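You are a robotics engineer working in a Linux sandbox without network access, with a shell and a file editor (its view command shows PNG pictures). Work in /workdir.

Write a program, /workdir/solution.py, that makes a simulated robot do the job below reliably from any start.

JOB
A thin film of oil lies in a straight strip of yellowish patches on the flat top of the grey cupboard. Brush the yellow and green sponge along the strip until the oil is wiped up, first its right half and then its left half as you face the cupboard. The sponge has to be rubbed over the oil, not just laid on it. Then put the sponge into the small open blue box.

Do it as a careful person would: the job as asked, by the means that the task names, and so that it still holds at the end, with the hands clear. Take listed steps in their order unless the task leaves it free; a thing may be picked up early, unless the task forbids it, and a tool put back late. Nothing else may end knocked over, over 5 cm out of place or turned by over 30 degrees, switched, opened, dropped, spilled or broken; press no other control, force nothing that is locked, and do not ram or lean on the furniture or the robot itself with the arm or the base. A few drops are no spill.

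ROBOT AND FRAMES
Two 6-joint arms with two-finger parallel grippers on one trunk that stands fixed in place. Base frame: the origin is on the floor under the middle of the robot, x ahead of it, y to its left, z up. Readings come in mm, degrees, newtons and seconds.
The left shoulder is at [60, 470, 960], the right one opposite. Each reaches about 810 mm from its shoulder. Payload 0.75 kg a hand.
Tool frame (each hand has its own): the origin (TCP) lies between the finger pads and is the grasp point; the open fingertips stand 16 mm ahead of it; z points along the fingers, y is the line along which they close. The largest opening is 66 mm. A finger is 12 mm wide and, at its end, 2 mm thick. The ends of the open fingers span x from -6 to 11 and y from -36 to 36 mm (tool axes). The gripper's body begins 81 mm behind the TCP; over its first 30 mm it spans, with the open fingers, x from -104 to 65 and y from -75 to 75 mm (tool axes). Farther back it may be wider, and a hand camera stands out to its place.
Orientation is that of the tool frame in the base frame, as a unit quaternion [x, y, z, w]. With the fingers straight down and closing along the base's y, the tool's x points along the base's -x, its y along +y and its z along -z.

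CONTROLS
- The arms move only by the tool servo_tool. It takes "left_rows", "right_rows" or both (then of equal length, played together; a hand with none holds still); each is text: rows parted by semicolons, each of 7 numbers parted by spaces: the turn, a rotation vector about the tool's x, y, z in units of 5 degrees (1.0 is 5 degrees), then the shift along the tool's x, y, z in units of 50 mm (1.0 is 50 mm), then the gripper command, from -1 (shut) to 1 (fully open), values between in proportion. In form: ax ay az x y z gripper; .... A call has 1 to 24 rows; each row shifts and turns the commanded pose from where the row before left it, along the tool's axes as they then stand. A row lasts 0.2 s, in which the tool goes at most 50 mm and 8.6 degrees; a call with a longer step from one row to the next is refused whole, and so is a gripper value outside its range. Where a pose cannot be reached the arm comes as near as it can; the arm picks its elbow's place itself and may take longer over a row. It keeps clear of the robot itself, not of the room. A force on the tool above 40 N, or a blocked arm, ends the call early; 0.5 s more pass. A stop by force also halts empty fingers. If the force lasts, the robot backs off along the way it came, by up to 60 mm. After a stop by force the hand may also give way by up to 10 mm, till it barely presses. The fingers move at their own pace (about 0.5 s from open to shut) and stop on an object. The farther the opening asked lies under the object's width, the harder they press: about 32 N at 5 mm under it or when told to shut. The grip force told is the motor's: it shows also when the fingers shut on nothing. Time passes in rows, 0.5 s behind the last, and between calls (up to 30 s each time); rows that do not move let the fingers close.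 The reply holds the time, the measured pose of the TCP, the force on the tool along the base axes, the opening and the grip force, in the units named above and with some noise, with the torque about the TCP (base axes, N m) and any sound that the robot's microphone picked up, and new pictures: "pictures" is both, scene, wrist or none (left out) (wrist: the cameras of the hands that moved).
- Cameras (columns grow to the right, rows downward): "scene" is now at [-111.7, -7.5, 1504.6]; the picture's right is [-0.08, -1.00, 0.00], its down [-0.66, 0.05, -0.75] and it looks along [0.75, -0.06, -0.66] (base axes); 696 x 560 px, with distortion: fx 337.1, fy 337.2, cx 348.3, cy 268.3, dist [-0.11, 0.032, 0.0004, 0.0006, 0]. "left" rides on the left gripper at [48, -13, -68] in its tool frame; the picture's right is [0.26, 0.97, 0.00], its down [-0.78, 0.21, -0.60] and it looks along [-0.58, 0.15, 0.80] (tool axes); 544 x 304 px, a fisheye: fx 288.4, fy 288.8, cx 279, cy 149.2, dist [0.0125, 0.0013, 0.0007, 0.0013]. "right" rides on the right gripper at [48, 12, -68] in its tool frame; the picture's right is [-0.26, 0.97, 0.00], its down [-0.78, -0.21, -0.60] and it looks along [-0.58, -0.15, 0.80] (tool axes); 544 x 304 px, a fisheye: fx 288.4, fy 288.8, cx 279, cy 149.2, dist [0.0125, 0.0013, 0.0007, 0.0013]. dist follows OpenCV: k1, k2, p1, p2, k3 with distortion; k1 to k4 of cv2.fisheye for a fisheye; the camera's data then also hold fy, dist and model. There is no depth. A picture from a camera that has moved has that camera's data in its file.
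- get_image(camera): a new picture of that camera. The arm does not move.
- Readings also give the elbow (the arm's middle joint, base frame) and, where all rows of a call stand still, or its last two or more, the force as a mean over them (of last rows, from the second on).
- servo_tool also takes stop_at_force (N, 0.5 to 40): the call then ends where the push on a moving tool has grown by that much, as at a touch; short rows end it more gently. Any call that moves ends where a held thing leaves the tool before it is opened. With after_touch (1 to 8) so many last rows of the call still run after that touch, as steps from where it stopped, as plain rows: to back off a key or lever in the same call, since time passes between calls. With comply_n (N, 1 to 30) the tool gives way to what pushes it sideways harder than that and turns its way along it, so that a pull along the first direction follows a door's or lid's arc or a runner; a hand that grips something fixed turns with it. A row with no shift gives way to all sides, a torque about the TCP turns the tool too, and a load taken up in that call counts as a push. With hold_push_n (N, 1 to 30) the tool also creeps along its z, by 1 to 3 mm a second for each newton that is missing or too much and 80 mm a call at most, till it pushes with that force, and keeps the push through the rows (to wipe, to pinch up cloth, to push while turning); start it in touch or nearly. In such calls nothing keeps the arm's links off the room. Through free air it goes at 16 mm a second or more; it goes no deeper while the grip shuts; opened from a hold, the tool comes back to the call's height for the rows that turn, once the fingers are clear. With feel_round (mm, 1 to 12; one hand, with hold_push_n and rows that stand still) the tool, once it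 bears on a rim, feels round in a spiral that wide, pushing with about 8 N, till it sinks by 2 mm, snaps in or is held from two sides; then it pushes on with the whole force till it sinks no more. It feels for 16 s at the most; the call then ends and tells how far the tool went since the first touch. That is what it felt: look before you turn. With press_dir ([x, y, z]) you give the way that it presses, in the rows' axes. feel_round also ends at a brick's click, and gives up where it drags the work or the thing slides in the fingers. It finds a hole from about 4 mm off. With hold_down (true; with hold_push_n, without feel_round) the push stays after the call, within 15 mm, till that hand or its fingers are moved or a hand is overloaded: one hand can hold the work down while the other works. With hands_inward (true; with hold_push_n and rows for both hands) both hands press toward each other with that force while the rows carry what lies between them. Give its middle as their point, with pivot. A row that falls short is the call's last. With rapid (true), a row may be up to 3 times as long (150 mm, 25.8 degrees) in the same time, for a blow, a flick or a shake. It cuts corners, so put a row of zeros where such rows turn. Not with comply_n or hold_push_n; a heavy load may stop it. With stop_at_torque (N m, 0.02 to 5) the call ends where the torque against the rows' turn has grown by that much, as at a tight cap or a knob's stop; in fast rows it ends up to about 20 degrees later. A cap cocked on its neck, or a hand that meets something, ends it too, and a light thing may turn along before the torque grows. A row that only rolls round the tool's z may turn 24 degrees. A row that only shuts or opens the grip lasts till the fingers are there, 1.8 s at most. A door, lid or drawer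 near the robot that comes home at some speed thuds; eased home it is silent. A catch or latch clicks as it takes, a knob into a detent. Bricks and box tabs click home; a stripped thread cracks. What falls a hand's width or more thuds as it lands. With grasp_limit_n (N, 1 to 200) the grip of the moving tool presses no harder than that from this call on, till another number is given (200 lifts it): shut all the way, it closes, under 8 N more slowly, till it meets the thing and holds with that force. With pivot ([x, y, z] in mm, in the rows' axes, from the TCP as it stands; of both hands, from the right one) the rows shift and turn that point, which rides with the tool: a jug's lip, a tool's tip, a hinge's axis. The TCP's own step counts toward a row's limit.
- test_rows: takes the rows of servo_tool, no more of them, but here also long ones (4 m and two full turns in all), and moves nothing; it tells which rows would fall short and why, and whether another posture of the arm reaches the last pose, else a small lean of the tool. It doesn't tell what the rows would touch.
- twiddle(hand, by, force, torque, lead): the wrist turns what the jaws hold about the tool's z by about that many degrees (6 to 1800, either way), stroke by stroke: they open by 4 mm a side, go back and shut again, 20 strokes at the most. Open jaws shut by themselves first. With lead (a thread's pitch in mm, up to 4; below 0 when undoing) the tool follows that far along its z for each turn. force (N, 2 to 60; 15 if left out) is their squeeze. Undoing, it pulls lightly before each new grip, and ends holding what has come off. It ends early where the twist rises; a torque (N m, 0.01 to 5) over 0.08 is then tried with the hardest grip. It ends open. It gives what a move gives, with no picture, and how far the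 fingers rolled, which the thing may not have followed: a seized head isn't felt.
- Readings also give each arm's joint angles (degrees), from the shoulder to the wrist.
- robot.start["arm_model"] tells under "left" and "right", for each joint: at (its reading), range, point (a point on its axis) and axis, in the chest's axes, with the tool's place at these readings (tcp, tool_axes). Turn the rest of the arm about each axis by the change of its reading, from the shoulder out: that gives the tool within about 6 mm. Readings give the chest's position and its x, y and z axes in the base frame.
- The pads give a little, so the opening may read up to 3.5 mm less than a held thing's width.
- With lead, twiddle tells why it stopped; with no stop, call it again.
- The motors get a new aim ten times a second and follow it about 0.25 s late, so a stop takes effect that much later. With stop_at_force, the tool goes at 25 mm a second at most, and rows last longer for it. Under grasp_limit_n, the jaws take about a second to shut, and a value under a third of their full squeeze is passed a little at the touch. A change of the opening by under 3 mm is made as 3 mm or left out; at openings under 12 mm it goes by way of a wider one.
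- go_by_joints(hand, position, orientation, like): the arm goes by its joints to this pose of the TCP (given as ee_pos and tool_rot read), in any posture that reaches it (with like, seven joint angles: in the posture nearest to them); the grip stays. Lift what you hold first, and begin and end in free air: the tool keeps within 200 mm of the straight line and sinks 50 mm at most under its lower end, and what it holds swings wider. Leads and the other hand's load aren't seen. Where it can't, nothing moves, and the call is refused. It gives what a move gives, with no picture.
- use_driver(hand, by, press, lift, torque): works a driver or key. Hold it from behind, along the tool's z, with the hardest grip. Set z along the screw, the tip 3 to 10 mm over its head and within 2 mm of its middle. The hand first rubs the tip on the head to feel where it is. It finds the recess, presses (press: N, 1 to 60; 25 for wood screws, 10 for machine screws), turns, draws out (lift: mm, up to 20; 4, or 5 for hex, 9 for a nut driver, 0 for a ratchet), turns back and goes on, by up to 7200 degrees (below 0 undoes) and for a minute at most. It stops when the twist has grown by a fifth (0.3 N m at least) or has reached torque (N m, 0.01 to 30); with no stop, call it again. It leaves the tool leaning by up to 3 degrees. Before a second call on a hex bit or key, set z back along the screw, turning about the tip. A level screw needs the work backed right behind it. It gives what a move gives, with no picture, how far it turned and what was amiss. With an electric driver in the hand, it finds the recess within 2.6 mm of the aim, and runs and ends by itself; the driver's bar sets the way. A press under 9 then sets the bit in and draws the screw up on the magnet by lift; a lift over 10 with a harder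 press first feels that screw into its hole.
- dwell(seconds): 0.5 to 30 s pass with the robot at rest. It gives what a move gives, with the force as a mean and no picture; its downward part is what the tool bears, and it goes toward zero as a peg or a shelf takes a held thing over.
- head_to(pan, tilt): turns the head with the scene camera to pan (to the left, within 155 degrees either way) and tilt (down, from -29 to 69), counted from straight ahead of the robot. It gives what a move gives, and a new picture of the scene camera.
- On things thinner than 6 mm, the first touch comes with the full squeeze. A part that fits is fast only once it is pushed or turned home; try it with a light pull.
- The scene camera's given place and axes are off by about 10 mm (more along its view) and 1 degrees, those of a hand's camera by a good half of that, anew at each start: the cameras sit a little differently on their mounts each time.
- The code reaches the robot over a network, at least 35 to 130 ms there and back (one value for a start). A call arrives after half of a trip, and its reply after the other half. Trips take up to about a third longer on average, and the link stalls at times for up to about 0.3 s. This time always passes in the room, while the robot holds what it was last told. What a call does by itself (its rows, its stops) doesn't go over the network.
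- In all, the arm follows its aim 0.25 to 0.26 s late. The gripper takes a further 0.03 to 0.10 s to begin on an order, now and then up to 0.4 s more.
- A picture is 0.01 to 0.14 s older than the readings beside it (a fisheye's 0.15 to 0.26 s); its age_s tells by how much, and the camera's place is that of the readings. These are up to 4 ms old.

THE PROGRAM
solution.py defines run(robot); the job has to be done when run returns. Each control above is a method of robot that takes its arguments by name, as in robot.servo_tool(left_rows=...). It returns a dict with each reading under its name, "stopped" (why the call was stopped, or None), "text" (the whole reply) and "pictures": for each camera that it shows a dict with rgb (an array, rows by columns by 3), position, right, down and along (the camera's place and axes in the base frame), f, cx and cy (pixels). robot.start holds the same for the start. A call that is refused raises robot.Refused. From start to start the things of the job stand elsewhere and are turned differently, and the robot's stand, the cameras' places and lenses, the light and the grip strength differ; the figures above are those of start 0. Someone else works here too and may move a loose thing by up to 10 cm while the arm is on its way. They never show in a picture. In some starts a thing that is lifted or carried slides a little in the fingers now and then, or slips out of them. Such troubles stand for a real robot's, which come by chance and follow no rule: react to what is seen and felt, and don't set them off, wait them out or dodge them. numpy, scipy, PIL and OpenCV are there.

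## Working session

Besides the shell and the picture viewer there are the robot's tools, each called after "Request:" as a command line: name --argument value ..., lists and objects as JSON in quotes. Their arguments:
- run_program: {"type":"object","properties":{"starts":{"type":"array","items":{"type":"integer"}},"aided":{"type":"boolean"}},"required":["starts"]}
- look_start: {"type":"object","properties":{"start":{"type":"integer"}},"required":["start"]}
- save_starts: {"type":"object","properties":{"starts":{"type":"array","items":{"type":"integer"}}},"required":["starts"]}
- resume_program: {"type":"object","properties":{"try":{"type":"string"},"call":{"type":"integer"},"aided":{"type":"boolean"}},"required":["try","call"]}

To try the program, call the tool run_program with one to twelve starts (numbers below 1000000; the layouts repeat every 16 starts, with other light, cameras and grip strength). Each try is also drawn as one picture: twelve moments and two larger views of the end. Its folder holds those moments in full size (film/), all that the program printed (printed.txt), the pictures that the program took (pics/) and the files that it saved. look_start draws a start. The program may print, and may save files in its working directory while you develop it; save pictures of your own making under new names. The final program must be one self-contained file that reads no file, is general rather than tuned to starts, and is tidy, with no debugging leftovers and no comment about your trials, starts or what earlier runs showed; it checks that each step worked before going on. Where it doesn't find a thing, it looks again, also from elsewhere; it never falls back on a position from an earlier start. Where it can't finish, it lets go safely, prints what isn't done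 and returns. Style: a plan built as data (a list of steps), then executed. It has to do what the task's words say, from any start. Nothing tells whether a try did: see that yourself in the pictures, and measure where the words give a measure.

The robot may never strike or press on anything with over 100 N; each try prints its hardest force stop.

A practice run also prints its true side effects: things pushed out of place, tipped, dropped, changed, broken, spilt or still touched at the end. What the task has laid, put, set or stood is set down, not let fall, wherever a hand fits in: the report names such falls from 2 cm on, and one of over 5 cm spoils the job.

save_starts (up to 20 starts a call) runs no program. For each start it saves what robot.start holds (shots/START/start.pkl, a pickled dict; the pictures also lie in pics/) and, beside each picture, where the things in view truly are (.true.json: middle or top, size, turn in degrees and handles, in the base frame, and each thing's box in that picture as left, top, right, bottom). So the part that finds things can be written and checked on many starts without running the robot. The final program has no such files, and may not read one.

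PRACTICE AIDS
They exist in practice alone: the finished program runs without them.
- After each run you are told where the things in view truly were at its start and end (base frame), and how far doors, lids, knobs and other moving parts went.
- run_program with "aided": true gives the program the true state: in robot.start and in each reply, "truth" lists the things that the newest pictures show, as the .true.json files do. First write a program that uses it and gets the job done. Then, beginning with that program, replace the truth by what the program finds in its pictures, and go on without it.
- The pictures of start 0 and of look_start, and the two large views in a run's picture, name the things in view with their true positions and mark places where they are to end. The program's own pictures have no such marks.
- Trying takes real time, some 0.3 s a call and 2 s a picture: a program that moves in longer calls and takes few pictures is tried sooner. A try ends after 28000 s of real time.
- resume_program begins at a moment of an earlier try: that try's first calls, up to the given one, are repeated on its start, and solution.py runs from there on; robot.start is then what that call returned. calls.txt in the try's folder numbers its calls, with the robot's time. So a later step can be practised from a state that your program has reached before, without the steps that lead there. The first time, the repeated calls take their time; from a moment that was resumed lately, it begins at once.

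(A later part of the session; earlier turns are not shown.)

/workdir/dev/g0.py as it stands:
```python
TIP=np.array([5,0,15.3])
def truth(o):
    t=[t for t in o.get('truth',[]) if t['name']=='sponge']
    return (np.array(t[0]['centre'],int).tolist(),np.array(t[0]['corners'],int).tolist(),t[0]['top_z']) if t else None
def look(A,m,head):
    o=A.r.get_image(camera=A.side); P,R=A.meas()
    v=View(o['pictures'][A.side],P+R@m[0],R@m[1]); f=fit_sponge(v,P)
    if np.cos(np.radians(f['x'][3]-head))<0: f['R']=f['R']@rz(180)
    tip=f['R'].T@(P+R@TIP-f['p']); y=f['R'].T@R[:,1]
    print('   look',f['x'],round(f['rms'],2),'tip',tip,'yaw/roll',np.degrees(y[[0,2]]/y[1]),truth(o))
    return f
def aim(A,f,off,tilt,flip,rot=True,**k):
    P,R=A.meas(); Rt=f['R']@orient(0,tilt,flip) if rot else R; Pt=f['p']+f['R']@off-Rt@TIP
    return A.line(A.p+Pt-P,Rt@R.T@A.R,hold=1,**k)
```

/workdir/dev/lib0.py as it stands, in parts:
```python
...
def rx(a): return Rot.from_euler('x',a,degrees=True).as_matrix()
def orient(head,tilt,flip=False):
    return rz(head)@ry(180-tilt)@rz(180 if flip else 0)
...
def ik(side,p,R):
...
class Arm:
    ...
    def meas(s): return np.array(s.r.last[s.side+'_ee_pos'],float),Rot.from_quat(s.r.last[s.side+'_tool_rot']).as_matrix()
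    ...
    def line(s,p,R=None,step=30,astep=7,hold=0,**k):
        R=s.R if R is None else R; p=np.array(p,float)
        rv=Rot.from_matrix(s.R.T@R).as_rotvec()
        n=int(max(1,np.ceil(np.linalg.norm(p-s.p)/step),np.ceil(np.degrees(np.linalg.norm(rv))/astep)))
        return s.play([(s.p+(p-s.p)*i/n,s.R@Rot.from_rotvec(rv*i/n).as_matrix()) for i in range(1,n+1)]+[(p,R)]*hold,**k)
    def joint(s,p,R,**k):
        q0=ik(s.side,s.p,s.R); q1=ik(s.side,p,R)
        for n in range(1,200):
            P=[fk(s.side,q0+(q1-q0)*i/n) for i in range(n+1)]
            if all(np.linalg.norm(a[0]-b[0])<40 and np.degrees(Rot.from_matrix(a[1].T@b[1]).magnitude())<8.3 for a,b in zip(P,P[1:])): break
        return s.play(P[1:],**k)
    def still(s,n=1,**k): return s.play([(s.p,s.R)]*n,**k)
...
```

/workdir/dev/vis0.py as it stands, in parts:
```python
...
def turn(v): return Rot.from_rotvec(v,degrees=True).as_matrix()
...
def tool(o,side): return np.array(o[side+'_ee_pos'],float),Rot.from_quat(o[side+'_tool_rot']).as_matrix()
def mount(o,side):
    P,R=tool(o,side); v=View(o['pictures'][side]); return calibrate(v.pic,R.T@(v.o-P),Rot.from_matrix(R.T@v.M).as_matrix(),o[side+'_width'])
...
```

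View /workdir/dev/a.png

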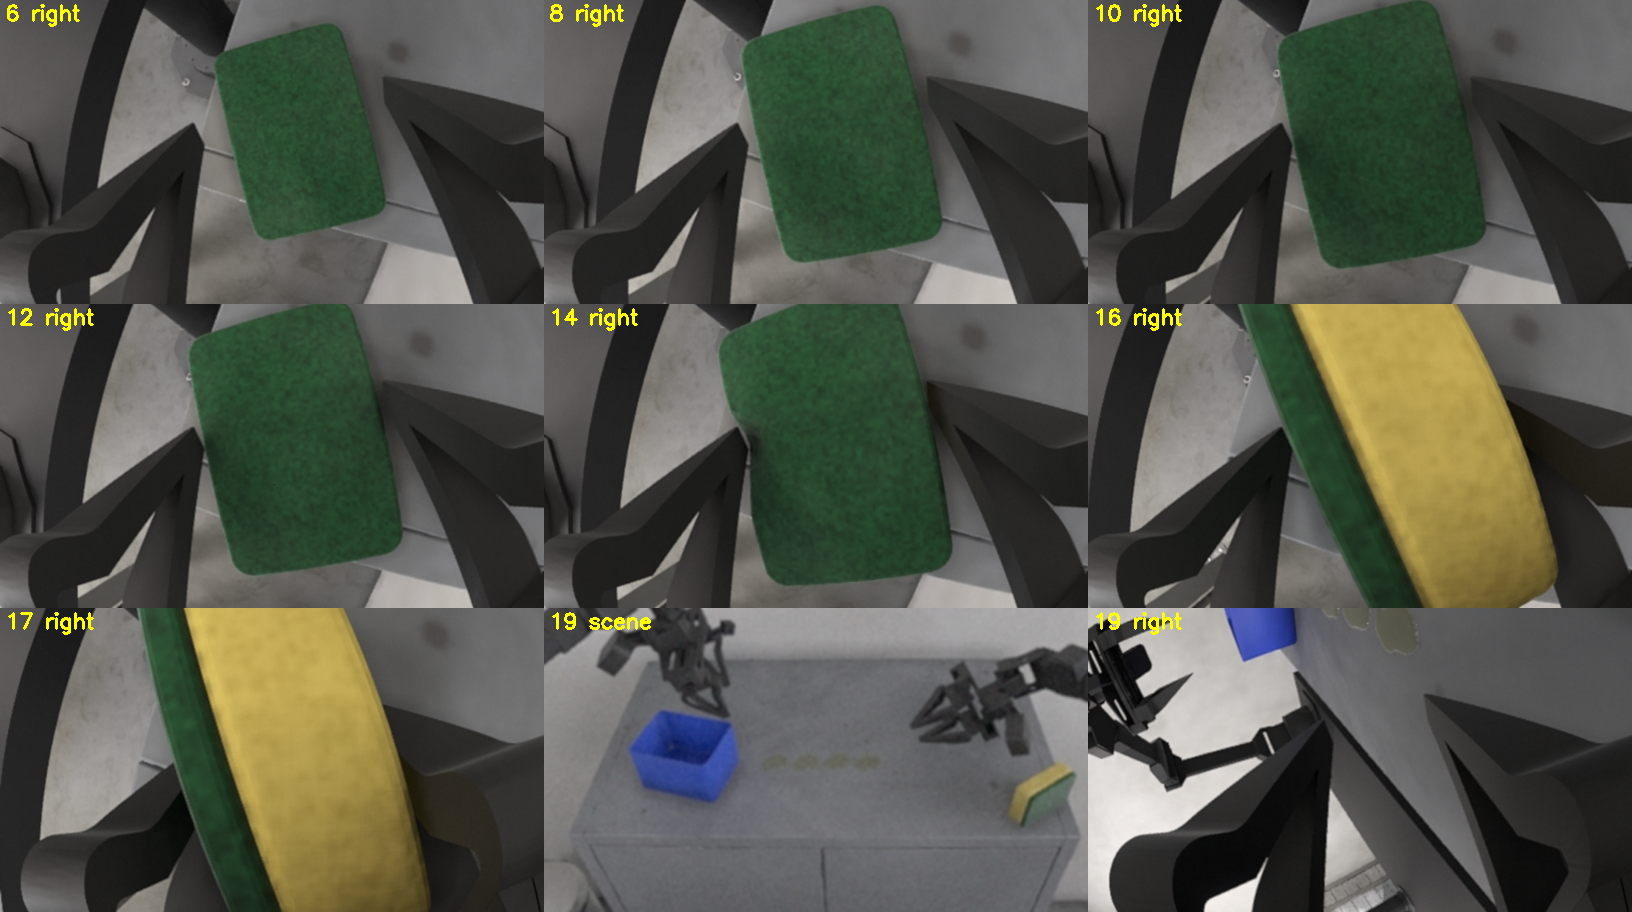

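```bash
cd /workdir; cat >> dev/g0.py <<'E'
def pose_at(f,x,y,z,tilt,roll,flip=True):
    Rt=f['R']@rx(-roll)@orient(0,tilt,flip); return f['p']+f['R']@[x,y,z]-Rt@TIP,Rt
def goto(A,Pt,Rt,**k):
    P,R=A.meas(); return A.line(A.p+Pt-P,Rt@R.T@A.R,hold=1,**k)
def rollin(A,m,head,tilt,x=8,bias=0,zb=0,roll=8,sg=1):
    low=5*np.sin(np.radians(abs(tilt)))+zb
    for h in (30,13):
        f=look(A,m,head); goto(A,*pose_at(f,x,sg*4+bias,h+low,tilt,sg*roll),step=15)
    f=look(A,m,head); goto(A,*pose_at(f,x,sg*4+bias,low+1,tilt,sg*roll),step=5)
    f=look(A,m,head); goto(A,*pose_at(f,x,-sg*2+bias,low,tilt,sg*roll),step=2)
    f=look(A,m,head); goto(A,*pose_at(f,x,-sg*3+bias,low-8,tilt,0),step=2,astep=2)
    f=look(A,m,head)
    if np.hypot(*f['x'][4:6])>6: print('TILTED'); return None
    goto(A,*pose_at(f,x,0,-19,tilt,0),step=4)
    f=look(A,m,head)
    if np.hypot(*f['x'][4:6])>6: print('TILTED2'); return None
    return f
E
cat > dev/e4.py <<'E'
def exp(r):
    A=Arm(r,'right'); B=Arm(r,'left')
    m=mount(r.start,'right'); print(m)
    c=np.array(truth(r.start)[0],float); head=41
    for tilt,bias,zb,sg in ((35,0,0,1),(35,1.5,0,-1),(35,-1.5,0,-1),(20,0,2,1),(20,0,-2,-1),(10,0,0,1),(0,0,0,-1)):
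        print('=====',tilt,bias,zb,sg)
        A.joint(c+[0,0,100],orient(head+30,max(tilt,20),True),hold=2)
        f=rollin(A,m,head+30,tilt,8*tilt/35,bias,zb,8,sg)
        if f:
            c=f['p']-[0,0,16]
            A.still(4,g=0); A.still(4,g=1)
        A.line(A.p+[0,0,50],step=8,pic='wrist')
E
cat dev/lib0.py dev/vis0.py dev/g0.py dev/e4.py | sed 's/head=41/head=71/' > solution.py
```

```text
(no output)
```

Request:
run_program --starts '[2]' --aided true

```text
start 2: the program crashed; ended at 142 s after 116 calls; force stops 0; side effects: sponge was laid on the spill, not wiped over it; picture: runs/005_start2/film.png
truly, at the start (base frame, mm): sponge middle [396.0, -178.0, 916.0]; sample box middle [406.0, 317.0, 940.0], turned -85.0 degrees
truly, at the end (base frame, mm): sponge middle [419.0, -196.0, 916.0]; sample box middle [406.0, 317.0, 940.0], turned -85.0 degrees
[ 418.6 -193.3 1126.   -43.7    9.2   31.8] 1.08 tip [14.4  4.3 -9.5] yaw/roll [-302.7  475.9] ([399, -197, 1094], [[345, -209, 1095], [395, -251, 1103], [453, -184, 1092], [403, -142, 1084]], 1127.0)
94  right t 104.7 cmd [ 446.8 -191.2 1034.2] d [-43.9 -18.2 124.1] dR [-37.2 -39.5 -73.8] F [-4.3, -0.7, -0.9] w 65.5 0.0 q [ 23.5  29.2  35.3  39.  125.5 120.9] None
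   look [339.4  10.  897.1 171.  -27.6 -18.3] 0.72 tip [-86.  195.2 259.3] yaw/roll [65.5 40.4] ([419, -196, 916], [[375, -227, 917], [432, -249, 929], [463, -165, 903], [407, -144, 929]], 932.0)
96  right t 105.9 cmd [ 479.3 -102.5  719.3] d [ -76.1 -107.5  436.6] dR [  53.   -63.4 -114.6] F [1.7, 1.9, 3.6] w 65.5 0.0 q [ 23.4  29.2  35.9  38.9 125.5 120.5] None
   look [352.   24.  899.2 171.8 -30.3 -15.7] 0.74 tip [-73.1 212.6 255.1] yaw/roll [68.  35.1] ([419, -196, 916], [[375, -227, 917], [432, -249, 929], [463, -165, 903], [407, -144, 929]], 932.0)
100  right t 108.6 cmd [514.5 -18.5 389.2] d [-110.4 -195.3  761.7] dR [-119.2   46.1   80. ] F [8.0, 2.5, 8.1] w 65.5 0.1 q [ 23.   29.2  37.1  38.9 125.7 120.1] None
   look [398.   56.6 910.2 174.8 -37.8  -6.1] 0.61 tip [-21.3 255.7 239.5] yaw/roll [82.1 19.8] ([419, -196, 916], [[375, -227, 917], [432, -249, 929], [463, -165, 903], [407, -144, 929]], 932.0)
109  right t 124.3 cmd [544.9  56.9  46.9] d [-147.2 -326.6 1057.9] dR [-91.3  -0.3   9.4] F [21.8, 8.2, 6.0] w 65.5 0.1 q [ 17.3  24.7  56.   34.1 125.7 113.5] None
   look [ 309.2 -170.   902.2  162.1   -9.8  -23.7] 0.21 tip [-100.5   61.4  199. ] yaw/roll [48.1 91.4] ([419, -196, 916], [[375, -227, 917], [432, -249, 929], [463, -165, 903], [407, -144, 929]], 932.0)
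115  right t 142.1 cmd [ 548.8  115.5 -178.8] d [-201.6 -446.1 1205.7] dR [-66.2  -6.8 -64. ] F [6.9, 1.6, 1.4] w 65.5 0.0 q [ 15.7  22.1  80.5  20.5 125.6  90.7] None
Traceback (most recent call last):
  File "solution.py", line 71, in run
    try: exp(r)
         ~~~^^^
  File "solution.py", line 203, in exp
    f=rollin(A,m,head+30,tilt,8*tilt/35,bias,zb,8,sg)
  File "solution.py", line 190, in rollin
    f=look(A,m,head)
  File "solution.py", line 172, in look
    if np.cos(np.radians(f['x'][3]-head))<0: f['R']=f['R']@rz(180)
                         ~^^^^^
TypeError: 'NoneType' object is not subscriptable
```

```bash
cd /workdir; head -110 runs/005_start2/printed.txt | sed -E 's/ q \[.*\] None//; s/, \[\[.*\]\],/,/; s/cmd \[[^]]*\]//; s/F \[[^]]*\]//; s/look \[ *[^ ]+ +[^ ]+ +/[/' | awk '/right t/{if (p!="") print p; p=$0; next} /^ +\[|  T /{print substr(p,1,4) $0 " |" substr(p,index(p," d [")); p=""; next} {print}' | cut -c1-200
```

```text
(array([ 45.6,  17.1, -70.1]), array([[-0.3, -0.8, -0.6],
       [ 1. , -0.2, -0.1], |
       [-0. , -0.6,  0.8]]), np.float64(0.8942307692307693), array([-1.5,  4.6, -2.6, -0.9,  0.5,  0.6])) |
===== 35 0 0 1
1  r   [923.9  102.9   -2.1   -0.6] 0.26 tip [ 3.2 -1.5 84.5] yaw/roll [ 1.2 -0.4] ([396, -178, 916], 932.0) | d [-0.3 -1.7  1.7] dR [-0.7 -0.7  0.6]  w 66.1 0.1
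3  r   [928.2  104.3   -2.1   -2.1] 0.26 tip [12.   1.5 19.6] yaw/roll [ 2.2 -5. ] ([396, -178, 916], 932.0) | d [ 1.2 -0.7 -7.1] dR [-1.   0.8 -0.3]  w 66.1 0.0
5  r   [928.8  104.3   -2.3   -2.4] 0.29 tip [ 9.5  4.4 11. ] yaw/roll [-0.6 -7.3] ([396, -178, 916], 932.0) | d [  0.    1.2 -11.5] dR [-1.5  1.3  0.3]  w 66.1 0.1
7  r   [929.1  104.4   -2.1   -2.4] 0.3 tip [6.7 4.5 4.7] yaw/roll [ 0.2 -8. ] ([396, -178, 916], 932.0) | d [ -0.8   0.  -10.5] dR [-1.   1.3  0.2]  w 66.1 0.0
9  r   [928.6  104.9   -2.4   -2.2] 0.3 tip [ 7.  -0.   9.2] yaw/roll [ 0.7 -9.4] ([396, -178, 916], 932.0) | d [-2.  -1.8 -5. ] dR [-0.8  0.3  0.1]  w 66.1 0.1
11     [928.9  104.9   -1.8   -2.4] 0.34 tip [ 9.4 -3.5 -0.5] yaw/roll [ 0.2 -0.4] ([397, -178, 916], 932.0) | d [-1.6 -0.8 -0.1] dR [-0.2 -0.3 -0.1]  w 66.1 0.0
13     [931.   105.1   -1.9  -10.3] 0.54 tip [  8.2  -3.5 -14.8] yaw/roll [-0.1  7.5] ([396, -178, 918], 937.0) | d [0.3 1.3 5.7] dR [-0.1 -0.4  0. ]  w 66.1 0.0
TILTED2
15        T ([396, -178, 916], 932.0) | d [ -0.9  -1.  -15.7] dR [-1.3  1.4  0.1]  w 66.1 0.0
===== 35 1.5 0 -1
16     [929.7  107.1   -1.6   -2.4] 0.22 tip [10.6 -3.8 59.8] yaw/roll [5.9 3.8] ([396, -178, 916], 932.0) | d [  1.6  -0.3 -17. ] dR [-1.4  1.5  0.1]  w 66.1 0.0
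18     [928.1  107.1   -1.5   -2.5] 0.27 tip [ 7.8 -2.7 51.5] yaw/roll [0.4 6.3] ([396, -178, 916], 932.0) | d [-0.1 -0.4 -0.3] dR [-0.2 -0.2 -0.2]  w 66.1 0.1
20     [928.3  107.2   -1.5   -2.1] 0.26 tip [ 6.2 -4.4 19.6] yaw/roll [0.  7.3] ([396, -178, 916], 932.0) | d [ 0.6 -1.1  3.6] dR [-0.2 -0.7 -0.1]  w 66.1 0.1
22     [928.   107.4   -1.5   -1.7] 0.28 tip [ 7.  -3.7  3.1] yaw/roll [-0.   7.7] ([396, -178, 916], 932.0) | d [ 1.3 -1.2  2.7] dR [-0.2 -0.7  0.2]  w 66.1 0.1
24     [928.9  108.1   -1.8   -1.4] 0.35 tip [ 7.   0.9 -4.8] yaw/roll [1.  8.5] ([395, -179, 916], 932.0) | d [ 2.7 -1.8 -4. ] dR [-0.5  0.  -0. ]  w 66.1 0.1
26     [929.3  109.7   -2.2   -1.5] 0.4 tip [  7.2   1.3 -13.3] yaw/roll [1.4 1.4] ([391, -180, 916], 932.0) | d [  1.5  -2.2 -11.6] dR [-1.2  1.3  0.1]  w 66.1 0.0
28     [929.5  109.7   -1.8   -2.5] 0.4 tip [  7.2   0.2 -16.4] yaw/roll [0.  0.7] ([391, -180, 916], 932.0) | d [ 1.1 -2.9 -8.8] dR [-1.2  0.9  0. ]  w 66.1 0.0
30  right t 30.1  d [ 0.5 -1.9 -7.7] dR [-0.7  0.6 -0.1]  w 35.1 8.9
31  right t 31.7  d [ 0.5 -1.9 -7.5] dR [-0.7  0.6  0.1]  w 66.1 0.1
32        T ([389, -180, 916], 932.0) | d [  0.1  -1.  -14.4] dR [-1.2  1.6 -0. ]  w 66.1 0.0
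===== 35 -1.5 0 -1
33     [931.5  108.7   -1.7   -2.4] 0.23 tip [10.3 -2.2 56.8] yaw/roll [7.5 3.7] ([389, -180, 916], 932.0) | d [  0.9  -1.6 -15.4] dR [-1.7  1.3  0.2]  w 66.1 0.0
35     [927.9  109.4   -1.9   -1.9] 0.28 tip [10.9 -2.8 53.5] yaw/roll [1.  5.7] ([389, -180, 916], 932.0) | d [-2.8 -0.   1.1] dR [-0.3 -0.3 -0. ]  w 66.1 0.0
37     [928.2  109.4   -1.4   -1.7] 0.25 tip [ 6.9 -9.9 16.8] yaw/roll [-0.   8.1] ([389, -180, 916], 932.0) | d [-0.3  0.5  2.3] dR [-0.3 -0.2  0.1]  w 66.1 0.0
39     [928.7  109.5   -1.4   -1.9] 0.26 tip [ 5.9 -7.5  4.9] yaw/roll [-0.1  8.1] ([389, -180, 916], 932.0) | d [ 1.7 -0.2  3.9] dR [-0.6 -0.4  0.3]  w 66.1 0.0
41     [932.8  108.8    1.4  -10.1] 0.44 tip [  6.7  -2.8 -10.9] yaw/roll [-0.4 18.5] ([386, -180, 920], 940.0) | d [ 1.8 -1.  -5.9] dR [-0.8  0.7 -0.3]  w 66.1 0.1
43     [938.4  109.3    5.5  -23.6] 0.71 tip [  6.2  -2.6 -14.4] yaw/roll [-0.1 15.1] ([381, -182, 925], 952.0) | d [ 2.  -0.7 -8.6] dR [-1.1  1.3 -0.2]  w 66.1 0.0
TILTED
45        T ([388, -180, 916], 932.0) | d [ -0.   -1.4 -14.4] dR [-1.3  1.4  0. ]  w 66.1 0.0
===== 20 0 2 1
46     [929.9  108.3   -3.2   -1.8] 0.22 tip [ 9.7  0.9 71.4] yaw/roll [7.1 0.9] ([388, -180, 916], 932.0) | d [ 0.8 -1.   0.2] dR [-0.1 -0.2  0.2]  w 66.1 0.1
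48     [929.5  109.    -2.1   -2.2] 0.25 tip [ 1.8  0.3 21.5] yaw/roll [ 0.8 -5.6] ([388, -180, 916], 932.0) | d [  2.   -0.2 -12.5] dR [-1.   1.2 -0.2]  w 66.1 0.1
50     [929.8  108.9   -2.5   -1.9] 0.27 tip [ 2.9  3.9 17.2] yaw/roll [-0.  -8.5] ([388, -180, 916], 932.0) | d [  2.2  -0.8 -11.5] dR [-1.6  0.9 -0.3]  w 66.1 0.0
52     [929.7  108.9   -2.2   -2. ] 0.25 tip [ 5.8  4.4 12.9] yaw/roll [-0.2 -9. ] ([388, -180, 916], 932.0) | d [ 1.   0.3 -3.5] dR [-0.6  0.1  0.1]  w 66.1 0.1
54     [929.8  109.    -2.3   -2.1] 0.28 tip [4.6 1.2 6.6] yaw/roll [ 0.2 -8.2] ([388, -180, 916], 932.0) | d [-2.8 -0.3 -0.7] dR [-0.4 -0.1  0.1]  w 66.1 0.0
56     [929.9  107.6   -2.1   -1.9] 0.34 tip [ 4.1 -1.  -3.1] yaw/roll [-1.5 -0.4] ([392, -179, 916], 932.0) | d [-0.  -0.4  0.4] dR [-0.4 -0.4  0.2]  w 66.1 0.1
58     [930.3  107.    -1.5   -3.2] 0.43 tip [  3.8  -1.  -15.1] yaw/roll [-0.9  1.1] ([394, -178, 916], 933.0) | d [ 1.5 -0.1  4.8] dR [-0.1 -0.6  0.5]  w 66.1 0.1
60  right t 59.9  d [2.3 0.1 3.8] dR [-0.  -0.8  0. ]  w 34.5 7.7
61  right t 61.5  d [ 1.9 -0.1  1.9] dR [-0.2 -0.5  0.1]  w 65.5 0.0
62        T ([397, -177, 924], 948.0) | d [  0.6  -1.  -16.5] dR [-1.5  1.5  0.1]  w 65.5 0.1
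===== 20 0 -2 -1
63     [980.3  101.2    4.1  -17.7] 0.33 tip [ 3.2 -0.6  4.5] yaw/roll [ 0.3 20.7] ([398, -170, 964], 989.0) | d [  2.7   0.5 -17. ] dR [-1.9  1.4  0.1]  w 65.5 0.0
65     [1013.   105.1    6.7  -17.8] 0.31 tip [5.7 0.1 1.8] yaw/roll [4.  8.5] ([396, -169, 1001], 1028.0) | d [  4.3   2.5 -10.8] dR [-1.4  1.3 -0.3]  w 65.5 0.1
67     [1019.8  108.7    9.1  -18.9] 0.34 tip [5.5 0.5 2.1] yaw/roll [ 3.7 10. ] ([396, -170, 1008], 1036.0) | d [  3.2   2.  -15.2] dR [-1.6  1.3 -0.3]  w 65.5 0.1
69     [1024.   112.7   11.3  -17.9] 0.36 tip [6.  0.6 1.4] yaw/roll [3.9 7.7] ([401, -171, 1013], 1042.0) | d [  2.6   0.6 -11.6] dR [-1.3  1.2 -0.2]  w 65.5 0.0
71     [1027.3  117.1   13.   -17.2] 0.34 tip [6.2 0.5 1. ] yaw/roll [4.4 7.2] ([400, -172, 1017], 1045.0) | d [ 0.8 -0.2 -6.6] dR [-0.8  0.4 -0.3]  w 65.5 0.1
73     [1013.6  123.1   15.   -17.9] 0.36 tip [ 6.5  0.  -1.1] yaw/roll [5.6 2.7] ([403, -172, 1004], 1034.0) | d [  2.3   1.  -12.1] dR [-1.4  1.3  0. ]  w 65.5 0.2
TILTED
75        T ([403, -172, 1051], 1080.0) | d [  2.8   0.4 -15.8] dR [-1.3  1.2 -0. ]  w 65.5 0.1
===== 10 0 0 1
76     [988.2  101.1    5.   -17.7] 0.31 tip [ 4.3 -3.  11.7] yaw/roll [ 0.1 18.6] ([397, -171, 980], 1006.0) | d [ 0.9 -1.7 -1.7] dR [-0.4 -0.5  0.2]  w 65.5 0.1
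78     [1008.2  105.5    0.7  -26.4] 0.4 tip [ 6.5  0.1 -2.3] yaw/roll [5.6 1.4] ([387, -179, 995], 1024.0) | d [  3.1   1.6 -10.2] dR [-1.4  1.1 -0.2]  w 65.5 0.0
80     [1021.4  111.     0.3  -35.7] 0.44 tip [ 7.   0.6 -2.5] yaw/roll [5.3 0.4] ([380, -184, 1010], 1045.0) | d [ 3.8  2.  -9.9] dR [-1.5  0.6  0.1]  w 65.5 0.0
82     [1023.3  116.5    2.4  -44.2] 0.42 tip [ 6.9  0.5 -2.7] yaw/roll [5.2 0.9] ([376, -191, 1013], 1053.0) | d [  2.3   1.6 -10. ] dR [-1.3  0.8 -0.3]  w 65.5 0.0
84     [1045.1  200.4  -25.3    0.6] 1.35 tip [-11.2  -2.4 -11.2] yaw/roll [-247.7 -414. ] ([379, -194, 1021], 1064.0) | d [ 2.7  1.  -9. ] dR [-1.3  0.4 -0.5]  w 65.5 0.1
88     [1060.1   58.3  -26.5  -20.2] 0.43 tip [5.  0.3 0.2] yaw/roll [3.2 2.3] ([397, -202, 1046], 1080.0) | d [ 18.2 -11.1  20.8] dR [-6.2 -0.2 34. ]  w 65.5 0.0
TILTED
90        T ([396, -197, 1094], 1128.0) | d [17.3 -7.1 19.4] dR [-5.9 -0.1 33.5]  w 65.5 0.0
===== 0 0 0 -1
92     [1126.   -43.7    9.2   31.8] 1.08 tip [14.4  4.3 -9.5] yaw/roll [-302.7  475.9] ([399, -197, 1094], 1127.0) | d [ -0.9  -6.7 109.2] dR [-27.  -23.  -53.1]  w 65.5 0.0
```

```bash
cd /workdir; cat > dev/t3.py <<'E'
exec(open('dev/lib0.py').read()); exec(open('dev/vis0.py').read())
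np.set_printoptions(precision=2,suppress=True,linewidth=200)
import sys
for name,n in (('002_start0',39),('003_start0',28),('004_start0',20),('005_start2',84)):
    L=pickle.load(open(f'runs/{name}/log.pkl','rb')); side='right'
    p,R=tool(L[0][2],side); qp=ik(side,p,R); D=[]
    for i,(nm,k,o) in enumerate(L[1:n]):
        if side+'_rows' not in k: continue
        for row in k[side+'_rows'].split(';'):
            v=np.array(row.split(),float); p=p+R@v[3:6]*50; R=R@turn(v[:3]*5)
        qc=ik(side,p,R); qm=ik(side,*tool(o,side)); D.append(np.r_[qm-qp,qm-qc]); qp=qm
    D=np.array(D); print(name)
    for j in range(6):
        a=D[D[:,j]>.25,6+j]; b=D[D[:,j]<-.25,6+j]; c=D[abs(D[:,j])<=.25,6+j]
        print(' j',j,'plus',len(a),np.percentile(a,[0,25,50,75,100]) if len(a) else '','minus',len(b),np.percentile(b,[0,25,50,75,100]) if len(b) else '')
    if name[2]=='5':
        for d in D[:26]: print(d[:6],d[6:])
E
python3 dev/t3.py
cat > dev/e5.py <<'E'
def exp(r):
    A=Arm(r,'right'); B=Arm(r,'left')
    m=mount(r.start,'right')
    r.head_to(pan=-10,tilt=45)
    c=np.array(truth(r.start)[0],float)
    for head,tilt,w0,depth,w1 in ((101,10,46,14,14),(101,10,36,14,6),(11,-10,56,14,12),(101,10,52,9,20),(101,30,46,14,14)):
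        print('=====',head,tilt,w0,depth,w1)
        Rt=orient(head,tilt,True) if head>50 else orient(head,-tilt,False)
        top=c+[0,0,16]-Rt@TIP
        A.joint(top+[0,0,60],Rt,g=w0/33-1)
        A.line(top+[0,0,0],step=12,hold=1)
        for i in range(5):
            P,R=A.meas(); e=P[2]-(top[2]-3-depth)
            if e<1: break
            o=A.line(A.p-[0,0,min(12,e*1.5)],step=4,hold=1)
            if o[ 'right_contact_force'][2]>28: break
        r.get_image(camera='right')
        for i in range(2): A.still(4,g=w1/33-1,pic='wrist' if i else 'none')
        A.line(A.meas()[0]+[0,0,45],step=8,pic='both',hold=5)
        A.line(A.p-[0,0,30],step=8)
        for i in range(2): A.still(3,g=w0/33-1)
        o=A.line(A.p+[0,0,70],step=12,pic='wrist')
        t=truth(o); c=np.array(t[0],float)
        if t[2]>934: break
E
cat dev/lib0.py dev/vis0.py dev/g0.py dev/e5.py > solution.py
```

```text
002_start0
 j 0 plus 6 [-0.72 -0.52 -0.5  -0.39  0.09] minus 4 [-0.22 -0.18 -0.04  0.13  0.32]
 j 1 plus 5 [-0.62 -0.54 -0.51 -0.48 -0.47] minus 8 [0.77 1.08 1.19 1.35 1.45]
 j 2 plus 9 [-0.64 -0.3  -0.22  0.11  0.29] minus 7 [-0.04  0.26  0.51  0.6   0.69]
 j 3 plus 2 [-0.85 -0.56 -0.28  0.01  0.29] minus 6 [-0.27  0.65  0.77  1.08  1.24]
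 j 4 plus 3 [-0.33 -0.21 -0.09  0.04  0.17] minus 6 [-0.09  0.15  0.23  0.32  0.37]
 j 5 plus 7 [-0.79 -0.65 -0.65 -0.39 -0.14] minus 8 [-0.43 -0.23 -0.16  0.25  0.57]
003_start0
 j 0 plus 0  minus 2 [-0.56 -0.48 -0.41 -0.33 -0.26]
 j 1 plus 6 [-0.45 -0.41 -0.39 -0.39 -0.31] minus 1 [1.46 1.46 1.46 1.46 1.46]
 j 2 plus 9 [-0.42 -0.22 -0.15 -0.05  0.2 ] minus 0 
 j 3 plus 1 [0.66 0.66 0.66 0.66 0.66] minus 1 [0.79 0.79 0.79 0.79 0.79]
 j 4 plus 0  minus 11 [-0.01  0.12  0.35  0.45  0.51]
 j 5 plus 1 [-0.94 -0.94 -0.94 -0.94 -0.94] minus 5 [-0.64 -0.46 -0.4  -0.4  -0.3 ]
004_start0
 j 0 plus 3 [-0.38 -0.37 -0.36 -0.25 -0.14] minus 3 [-0.13 -0.09 -0.04 -0.02 -0.01]
 j 1 plus 3 [-0.7  -0.61 -0.51 -0.31 -0.1 ] minus 3 [1.25 1.32 1.4  1.4  1.4 ]
 j 2 plus 6 [-0.44 -0.31 -0.21  0.15  0.37] minus 2 [0.73 0.8  0.88 0.95 1.03]
 j 3 plus 4 [0.25 0.27 0.29 0.33 0.39] minus 3 [0.63 0.7  0.77 0.82 0.88]
 j 4 plus 1 [-0.05 -0.05 -0.05 -0.05 -0.05] minus 8 [-0.08  0.21  0.34  0.48  0.64]
 j 5 plus 3 [-0.82 -0.74 -0.66 -0.55 -0.44] minus 6 [-0.59 -0.34 -0.32 -0.25  0.05]
005_start2
 j 0 plus 12 [-0.18 -0.07 -0.01  0.1   0.18] minus 12 [0.06 0.14 0.19 0.21 0.33]
 j 1 plus 15 [-0.62 -0.4  -0.25 -0.13 -0.05] minus 19 [0.92 1.62 1.74 1.87 2.35]
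 j 2 plus 23 [-1.14 -0.51 -0.4  -0.27  0.07] minus 17 [-0.36  0.08  0.24  0.48  0.63]
 j 3 plus 23 [-1.11 -0.85 -0.64 -0.55 -0.31] minus 17 [-0.7  -0.54 -0.47 -0.32 -0.17]
 j 4 plus 16 [-0.47 -0.29 -0.23 -0.08  0.14] minus 26 [-0.13  0.05  0.22  0.34  0.66]
 j 5 plus 18 [-0.28 -0.06  0.11  0.21  0.48] minus 23 [-0.01  0.27  0.54  0.74  0.95]
[ 26.79  28.4    2.46  34.97 -37.97  95.44] [ 0.14 -0.25 -0.31 -1.01  0.39 -0.07]
[  1.88   0.15  11.66   1.83 -15.34  -9.33] [ 0.09  1.02 -0.33 -0.85  0.04  0.93]
[ 0.   -0.19  1.86  0.42 -1.72 -4.84] [ 0.44  1.76 -0.6  -1.11  0.24  0.93]
[-0.4  -0.27  1.96  1.49 -2.17 -1.88] [ 0.16  1.45 -0.21 -0.55  0.24  0.48]
[ 0.01  0.04 -0.89 -0.55 -0.16  0.08] [ 0.13  0.19  0.48 -0.62 -0.18  0.3 ]
[-0.93  5.62 -6.71 -1.44  8.56  5.15] [ 0.15 -0.45  0.59 -0.26 -0.47  0.08]
[-0.26  1.23  1.    1.11 -1.2  -2.01] [ 0.24 -0.54 -0.48 -0.51  0.35  0.77]
[-0.09 -1.6  -3.94 -2.78  6.28  5.2 ] [ 0.15  1.73  0.33 -0.54 -0.28  0.12]
[-0.24 -2.73 -4.47  0.31  5.12  7.68] [ 0.11  1.99  0.16 -0.61 -0.23 -0.02]
[-0.75  3.65 -3.29 -0.2   5.29 -3.79] [ 0.07 -0.19  0.24 -0.25 -0.31  0.16]
[-0.01  3.    1.53 -0.29 -2.32 -2.02] [ 0.04 -0.56 -0.07 -0.54 -0.04  0.3 ]
[-0.04  1.54  1.23  0.79 -1.47 -1.61] [-0.03 -0.34 -0.24 -0.57  0.07  0.01]
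[ 0.06 -0.03  1.6   0.32 -0.54 -0.03] [-0.2   0.63 -0.33 -0.48 -0.05 -0.  ]
[ 0.85 -3.39  6.46  0.8  -8.01 -6.28] [-0.18  1.76 -0.47 -0.64  0.31  0.24]
[ 0.16 -0.02  0.53 -0.05 -1.18 -2.16] [-0.14  1.2  -0.31 -0.92  0.24  0.46]
[ 0.   -0.28  0.37  0.61 -0.37 -0.47] [-0.14  0.92  0.07 -0.31 -0.13 -0.01]
[-0.    0.01 -0.06 -0.03  0.08 -0.11] [-0.14  0.93  0.01 -0.34 -0.05 -0.12]
[ 0.15 -2.78 -4.95 -2.38  7.01  5.93] [ 0.01  1.74  0.17 -0.35 -0.05  0.13]
[ 0.09 -3.44 -0.87  0.3   0.55 10.49] [ 0.09  1.72  0.18 -0.93 -0.03  0.14]
[-0.63  4.91 -5.5  -0.15  7.1  -4.42] [ 0.33 -0.62  0.52 -0.39 -0.25  0.39]
[-0.48  4.77 -0.17 -0.49 -1.03 -2.33] [ 0.2  -0.22 -0.25 -0.37  0.19  0.44]
[-0.07  0.3   1.9   0.39 -1.81 -1.55] [ 0.16 -0.11 -0.93 -0.92  0.64  0.7 ]
[ 0.03 -0.04  2.89  1.1  -1.68 -0.75] [-0.09  1.   -0.45 -0.41  0.15  0.56]
[  1.55  -9.61  13.92   3.83 -18.26 -12.74] [-0.06  1.57 -0.76 -0.82  0.47  0.95]
[ 0.08 -3.79 -4.2  -3.42  6.45  5.95] [ 0.02  1.58  0.39 -0.49 -0.23  0.06]
[  5.59   3.65 -16.37 -17.39  14.28  28.7 ] [-0.1  -0.05  0.   -0.17 -0.03 -0.27]
```

Request:
run_program --starts '[2]' --aided true

```text
start 2: the program ran to its end; ended at 106 s after 68 calls; force stops 0; side effects: sponge was laid on the spill, not wiped over it; picture: runs/006_start2/film.png
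truly, at the start (base frame, mm): sponge middle [396.0, -178.0, 916.0]; sample box middle [406.0, 317.0, 940.0], turned -85.0 degrees
truly, at the end (base frame, mm): sponge middle [333.0, -195.0, 916.0]; sample box middle [406.0, 317.0, 940.0], turned -85.0 degrees
, 0.4, -7.9] w 51.9 0.1 q [ 36.4  11.8  89.4   9.8  77.3 113.6] None
      T ([363, -192, 916], [[333, -147, 903], [333, -236, 929], [392, -237, 903], [393, -147, 903]], 932.0)
===== 101 30 46 14 14
56  right t 88.5 cmd [ 365.3 -203.8 1002.8] d [ 0.6  0.6 -8.2] dR [-1.   1.   0.4] F [13.1, 6.9, 1.0] w 45.8 0.1 q [ 27.7   4.6 102.   30.5  68.7  96.5] None
57  right t 90.2 cmd [ 365.3 -203.8  942.8] d [1.7 0.1 7.1] dR [ 0.1 -0.6  0.2] F [0.4, 0.2, 6.1] w 45.8 0.1 q [ 27.4   6.6 108.7  33.6  59.7  90. ] None
58  right t 91.6 cmd [ 365.3 -203.8  930.8] d [2.  1.  8.8] dR [ 0.4 -0.7 -0.2] F [1.0, -1.1, 8.5] w 45.8 0.1 q [ 27.4   7.5 109.8  34.6  57.7  88.7] None
59  right t 93.0 cmd [ 365.3 -203.8  918.8] d [ 1.9  1.9 12.3] dR [ 1.  -1.  -0.2] F [2.2, -0.1, 11.8] w 46.1 0.7 q [ 27.4   8.1 111.   35.8  55.9  87. ] None
60  right t 94.3 cmd [ 365.3 -203.8  910.7] d [ 2.8  3.1 16. ] dR [ 1.3 -1.3 -0.6] F [2.4, -1.1, 16.2] w 46.1 0.7 q [ 27.4   8.5 111.5  36.7  54.7  86.2] None
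62  right t 96.4 cmd [ 365.3 -203.8  910.7] d [ 2.8  4.  16.7] dR [ 1.8 -1.4 -0.2] F [1.0, -0.7, 15.6] w 15.4 5.3 q [ 27.3   8.5 111.6  37.3  54.7  85.4] None
63  right t 97.8 cmd [ 365.3 -203.8  910.7] d [ 2.8  3.9 16.5] dR [ 1.8 -1.4 -0.2] F [0.9, -0.5, 15.2] w 15.4 5.1 q [ 27.3   8.5 111.6  37.3  54.7  85.4] None
      T ([364, -191, 915], [[333, -146, 906], [332, -234, 912], [394, -236, 905], [394, -147, 904]], 936.0)
64  right t 100.3 cmd [ 366.6 -200.4  956.7] d [0. 0. 0.] dR [0. 0. 0.] F [-1.7, 0.6, 0.0] w 13.6 0.1 q [ 27.6   7.3 106.3  33.1  62.6  92.3] stopped in row 8 (right hand): the held thing left the tool; the commanded pose is now the measured one
      T ([349, -193, 916], [[320, -147, 903], [318, -237, 903], [378, -238, 903], [380, -148, 903]], 932.0)
65  right t 101.7 cmd [ 366.6 -200.4  926.7] d [2.2 0.6 9.3] dR [ 0.4 -1.2 -0.2] F [1.6, -0.7, 9.3] w 13.6 0.5 q [ 27.6   8.7 108.8  34.5  58.2  89.3] None
66  right t 103.0 cmd [ 366.6 -200.4  926.7] d [2.2 0.5 8. ] dR [ 0.5 -1.2 -0.5] F [3.0, 0.3, 8.6] w 45.2 0.1 q [ 27.6   8.8 109.1  34.7  57.8  89.2] None
67  right t 104.2 cmd [ 366.6 -200.4  926.7] d [2.1 0.5 7.7] dR [ 0.5 -1.2 -0.5] F [1.9, 0.4, 8.5] w 45.2 0.0 q [ 27.6   8.8 109.2  34.7  57.8  89.2] None
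68  right t 106.0 cmd [ 366.6 -200.4  996.7] d [ -0.2  -0.3 -10.4] dR [-0.8  1.3  0. ] F [1.7, 1.1, -9.1] w 45.5 0.1 q [ 27.6   6.  101.8  31.2  68.8  96.6] None
      T ([333, -195, 916], [[300, -237, 929], [359, -242, 903], [366, -152, 903], [306, -148, 903]], 932.0)
```

```bash
cd /workdir; grep -B1 -E "T \(|=====" runs/006_start2/printed.txt | grep -v '^--' | sed -E 's/ q \[[^]]*\]//; s/, \[\[.*\]\],/,/; s/cmd \[[^]]*\]//; s/dR \[[^]]*\]//' | cut -c1-130; python3 dev/sheet.py 6 right 1:56
```

```text
===== 101 10 46 14 14
9  right t 14.4  d [0.5 0.2 0.8]  F [-1.0, -0.8, 6.5] w 15.1 5.5 None
      T ([398, -176, 916], 937.0)
10  right t 16.5  d [0. 0. 0.]  F [2.5, 0.8, 2.2] w 13.3 0.0 stopped in row 6 (right hand): the held thing left the tool; the comm
      T ([395, -178, 916], 932.0)
14  right t 22.2  d [ -0.1  -0.4 -14. ]  F [1.7, 0.4, -8.0] w 46.1 0.0 None
      T ([382, -181, 916], 932.0)
===== 101 10 36 14 6
22  right t 35.0  d [ 0.2 -0.4  0.6]  F [5.0, 2.2, 3.6] w 5.2 0.1 None
      T ([381, -180, 916], 934.0)
23  right t 37.8  d [ -1.9  -1.2 -11.9]  F [1.3, 1.2, -8.0] w 6.1 0.0 None
      T ([376, -181, 916], 932.0)
27  right t 43.5  d [ -1.6  -0.2 -13.8]  F [1.4, -0.1, -8.3] w 36.0 0.2 None
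      T ([376, -181, 916], 932.0)
===== 11 -10 56 14 12
37  right t 58.3  d [ 2.7  3.1 22.9]  F [-1.8, -1.3, 22.3] w 13.6 8.4 None
      T ([378, -179, 915], 938.0)
38  right t 60.8  d [0. 0. 0.]  F [-1.5, -2.3, -0.7] w 11.6 0.1 stopped in row 8 (right hand): the held thing left the tool; the c
      T ([375, -179, 916], 932.0)
42  right t 66.7  d [  1.2  -0.5 -13.4]  F [2.6, 1.1, -8.0] w 56.0 0.1 None
      T ([376, -188, 916], 932.0)
===== 101 10 52 9 20
50  right t 78.8  d [ 2.6  2.8 12.7]  F [-1.3, -0.8, 11.3] w 21.5 3.9 None
      T ([377, -187, 915], 935.0)
51  right t 81.3  d [0. 0. 0.]  F [7.2, 3.6, 3.6] w 20.0 0.1 stopped in row 7 (right hand): the held thing left the tool; the comm
      T ([375, -188, 916], 932.0)
55  right t 87.3  d [ -1.6  -1.  -13.7]  F [2.5, 0.4, -7.9] w 51.9 0.1 None
      T ([363, -192, 916], 932.0)
===== 101 30 46 14 14
63  right t 97.8  d [ 2.8  3.9 16.5]  F [0.9, -0.5, 15.2] w 15.4 5.1 None
      T ([364, -191, 915], 936.0)
64  right t 100.3  d [0. 0. 0.]  F [-1.7, 0.6, 0.0] w 13.6 0.1 stopped in row 8 (right hand): the held thing left the tool; the co
      T ([349, -193, 916], 932.0)
68  right t 106.0  d [ -0.2  -0.3 -10.4]  F [1.7, 1.1, -9.1] w 45.5 0.1 None
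      T ([333, -195, 916], 932.0)
```

View /workdir/dev/a.png

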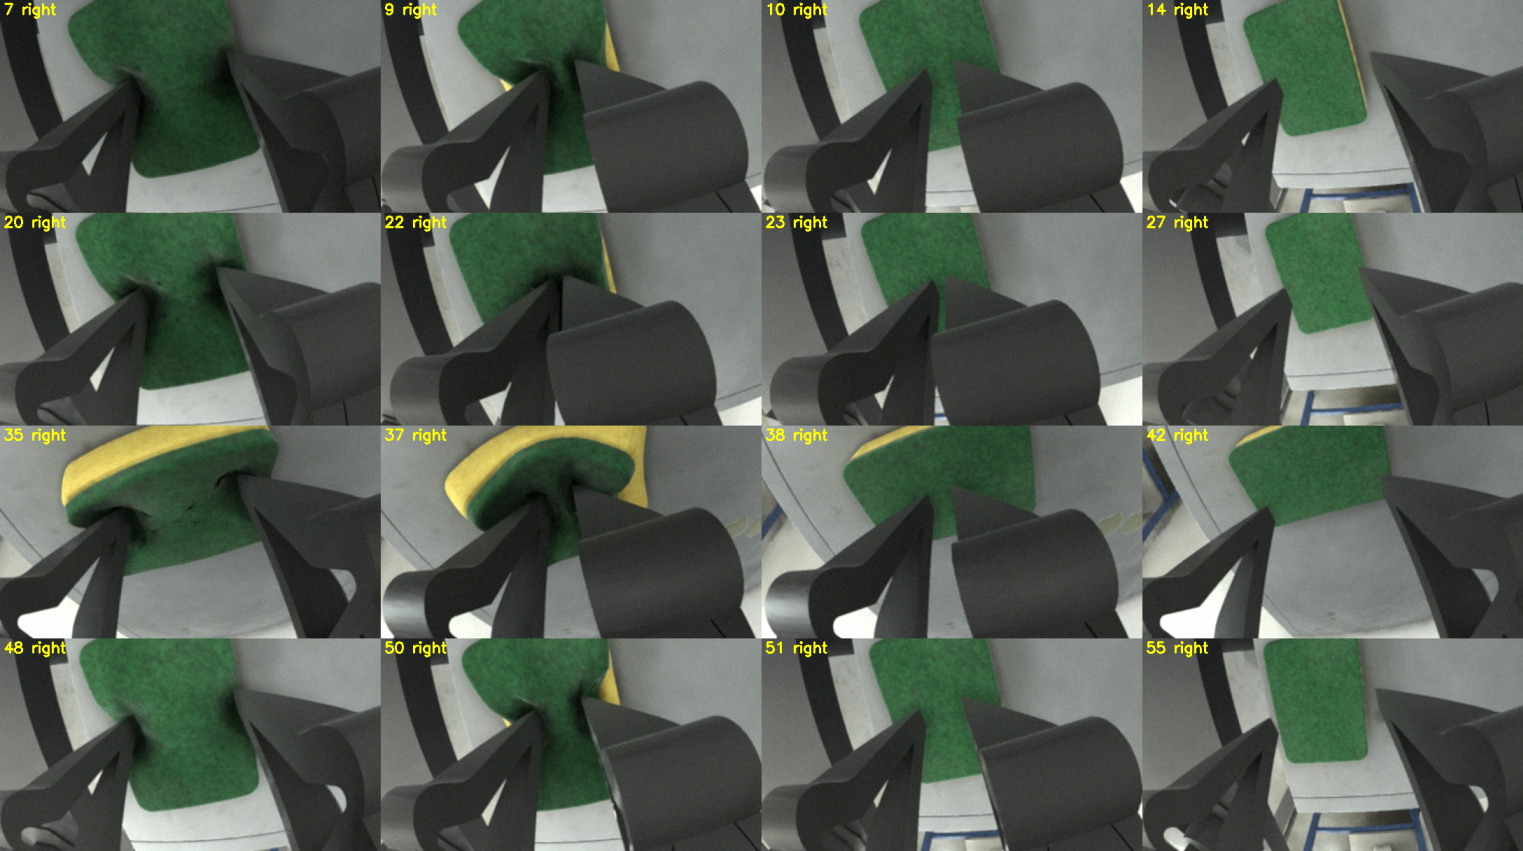

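```bash
cd /workdir; cat > dev/t4.py <<'E'
exec(open('dev/lib0.py').read()); exec(open('dev/vis0.py').read())
import json
np.set_printoptions(precision=2)
# colour statistics of sponge, box, table in all cameras
for i in range(16):
    s=pickle.load(open(f'shots/{i}/start.pkl','rb')); out=[]
    for cam in ('scene','left','right'):
        p=s['pictures'][cam]; f=cv2.GaussianBlur(p['rgb'].astype(np.float32),(0,0),1.); R,G,B=f[...,0],f[...,1],f[...,2]
        gr=(G-np.maximum(R,B))/(G+12); ye=(np.minimum(R,G)-B)/(G+12); bl=(B-np.maximum(R,G))/(B+12)
        T={t['name']:t['box'] for t in json.load(open(f'shots/{i}/pics/000_{cam}.true.json'))['things']}
        def st(a,n,th):
            if n not in T: return '   -   '
            b=T[n]; m=np.zeros(a.shape,bool); m[max(b[1]-4,0):b[3]+4,max(b[0]-4,0):b[2]+4]=1; v=a[m&(a>th)]
            return '%.2f/%.2f'%(np.median(v) if len(v) else 0,np.percentile(a[~m],99.9))
        out.append(' '.join([st(gr,'sponge',.1),st(ye,'sponge',.25),st(bl,'sample box',.3)]))
    print(i,' | '.join(out))
E
python3 dev/t4.py
```

```text
0 0.23/0.02 0.37/0.22 0.58/0.29 | 0.19/0.08 0.42/0.03 0.60/0.10 | 0.26/0.00 0.41/0.23 0.56/0.27
1 0.24/0.01 0.40/0.11 0.57/0.07 | 0.19/0.03 0.40/0.08 0.60/0.13 | 0.23/0.04 0.38/0.08 0.59/0.29Traceback (most recent call last):
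  File "/workdir/dev/t4.py", line 10, in <module>
    T={t['name']:t['box'] for t in json.load(open(f'shots/{i}/pics/000_{cam}.true.json'))['things']}
                 ~^^^^^^^
KeyError: 'box'
```

```bash
cd /workdir; sed -i "s/\['things'\]}/['things'] if 'box' in t}/" dev/t4.py; python3 dev/t4.py
```

```text
0 0.23/0.02 0.37/0.22 0.58/0.29 | 0.19/0.08 0.42/0.03 0.60/0.10 | 0.26/0.00 0.41/0.23 0.56/0.27
1 0.24/0.01 0.40/0.11 0.57/0.07 | 0.19/0.03 0.40/0.08 0.60/0.13 | 0.23/0.04 0.38/0.08 0.59/0.29
2 0.24/0.02 0.39/0.06 0.60/0.25 | 0.22/0.05 0.38/0.08 0.59/0.11 | 0.28/0.06 0.42/0.29    -   
3 0.24/0.03 0.36/0.06 0.58/0.26 | 0.22/0.04 0.40/0.10 0.59/0.11 | 0.25/0.00 0.44/0.29    -   
4 0.27/0.01 0.40/0.13 0.58/0.24 | 0.00/0.04 0.36/0.12 0.58/0.08 | 0.28/0.04 0.40/0.26 0.57/0.25
5 0.28/0.02 0.40/0.14 0.58/0.04 | 0.26/0.01 0.45/0.17 0.58/0.04 | 0.26/0.02 0.42/0.28    -   
6 0.25/0.02 0.42/0.15 0.57/0.03 | 0.00/0.02 0.00/0.12 0.59/0.06 | 0.25/0.03 0.40/0.25 0.00/0.27
7 0.24/0.02 0.40/0.10 0.52/0.25 | 0.19/0.04 0.40/0.10 0.57/0.08 | 0.19/0.08 0.38/0.03    -   
8 0.26/0.03 0.37/0.25 0.56/0.26 | 0.26/0.01 0.42/0.14 0.58/0.05 | 0.27/-0.00 0.42/0.28 0.00/0.25
9 0.24/0.03 0.40/0.09 0.59/0.26 | 0.22/0.05 0.42/0.11 0.59/0.10 | 0.27/0.02 0.42/0.21 0.58/0.28
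10 0.23/0.04 0.40/0.08 0.51/0.13 | 0.12/0.02 0.39/0.18 0.54/0.02 | 0.26/0.02 0.41/0.21 0.51/0.25
11 0.22/0.02 0.39/0.07 0.56/0.10 | 0.14/0.03 0.36/0.08 0.60/0.08 |    -       -       -   
12 0.25/0.01 0.38/0.09 0.58/0.27 | 0.22/0.01 0.42/0.14 0.58/0.09 | 0.25/0.02 0.38/0.25    -   
13 0.22/0.06 0.38/0.01 0.56/0.09 |    -       -    0.58/0.10 | 0.21/0.02 0.43/0.28 0.00/0.26
14 0.23/0.05 0.38/0.05 0.60/0.27 | 0.22/0.05 0.37/0.06 0.59/0.10 |    -       -       -   
15 0.27/0.02 0.42/0.15 0.53/0.04 | 0.18/0.03 0.38/0.10 0.58/0.08 | 0.30/0.01 0.43/0.17 0.49/0.24
```

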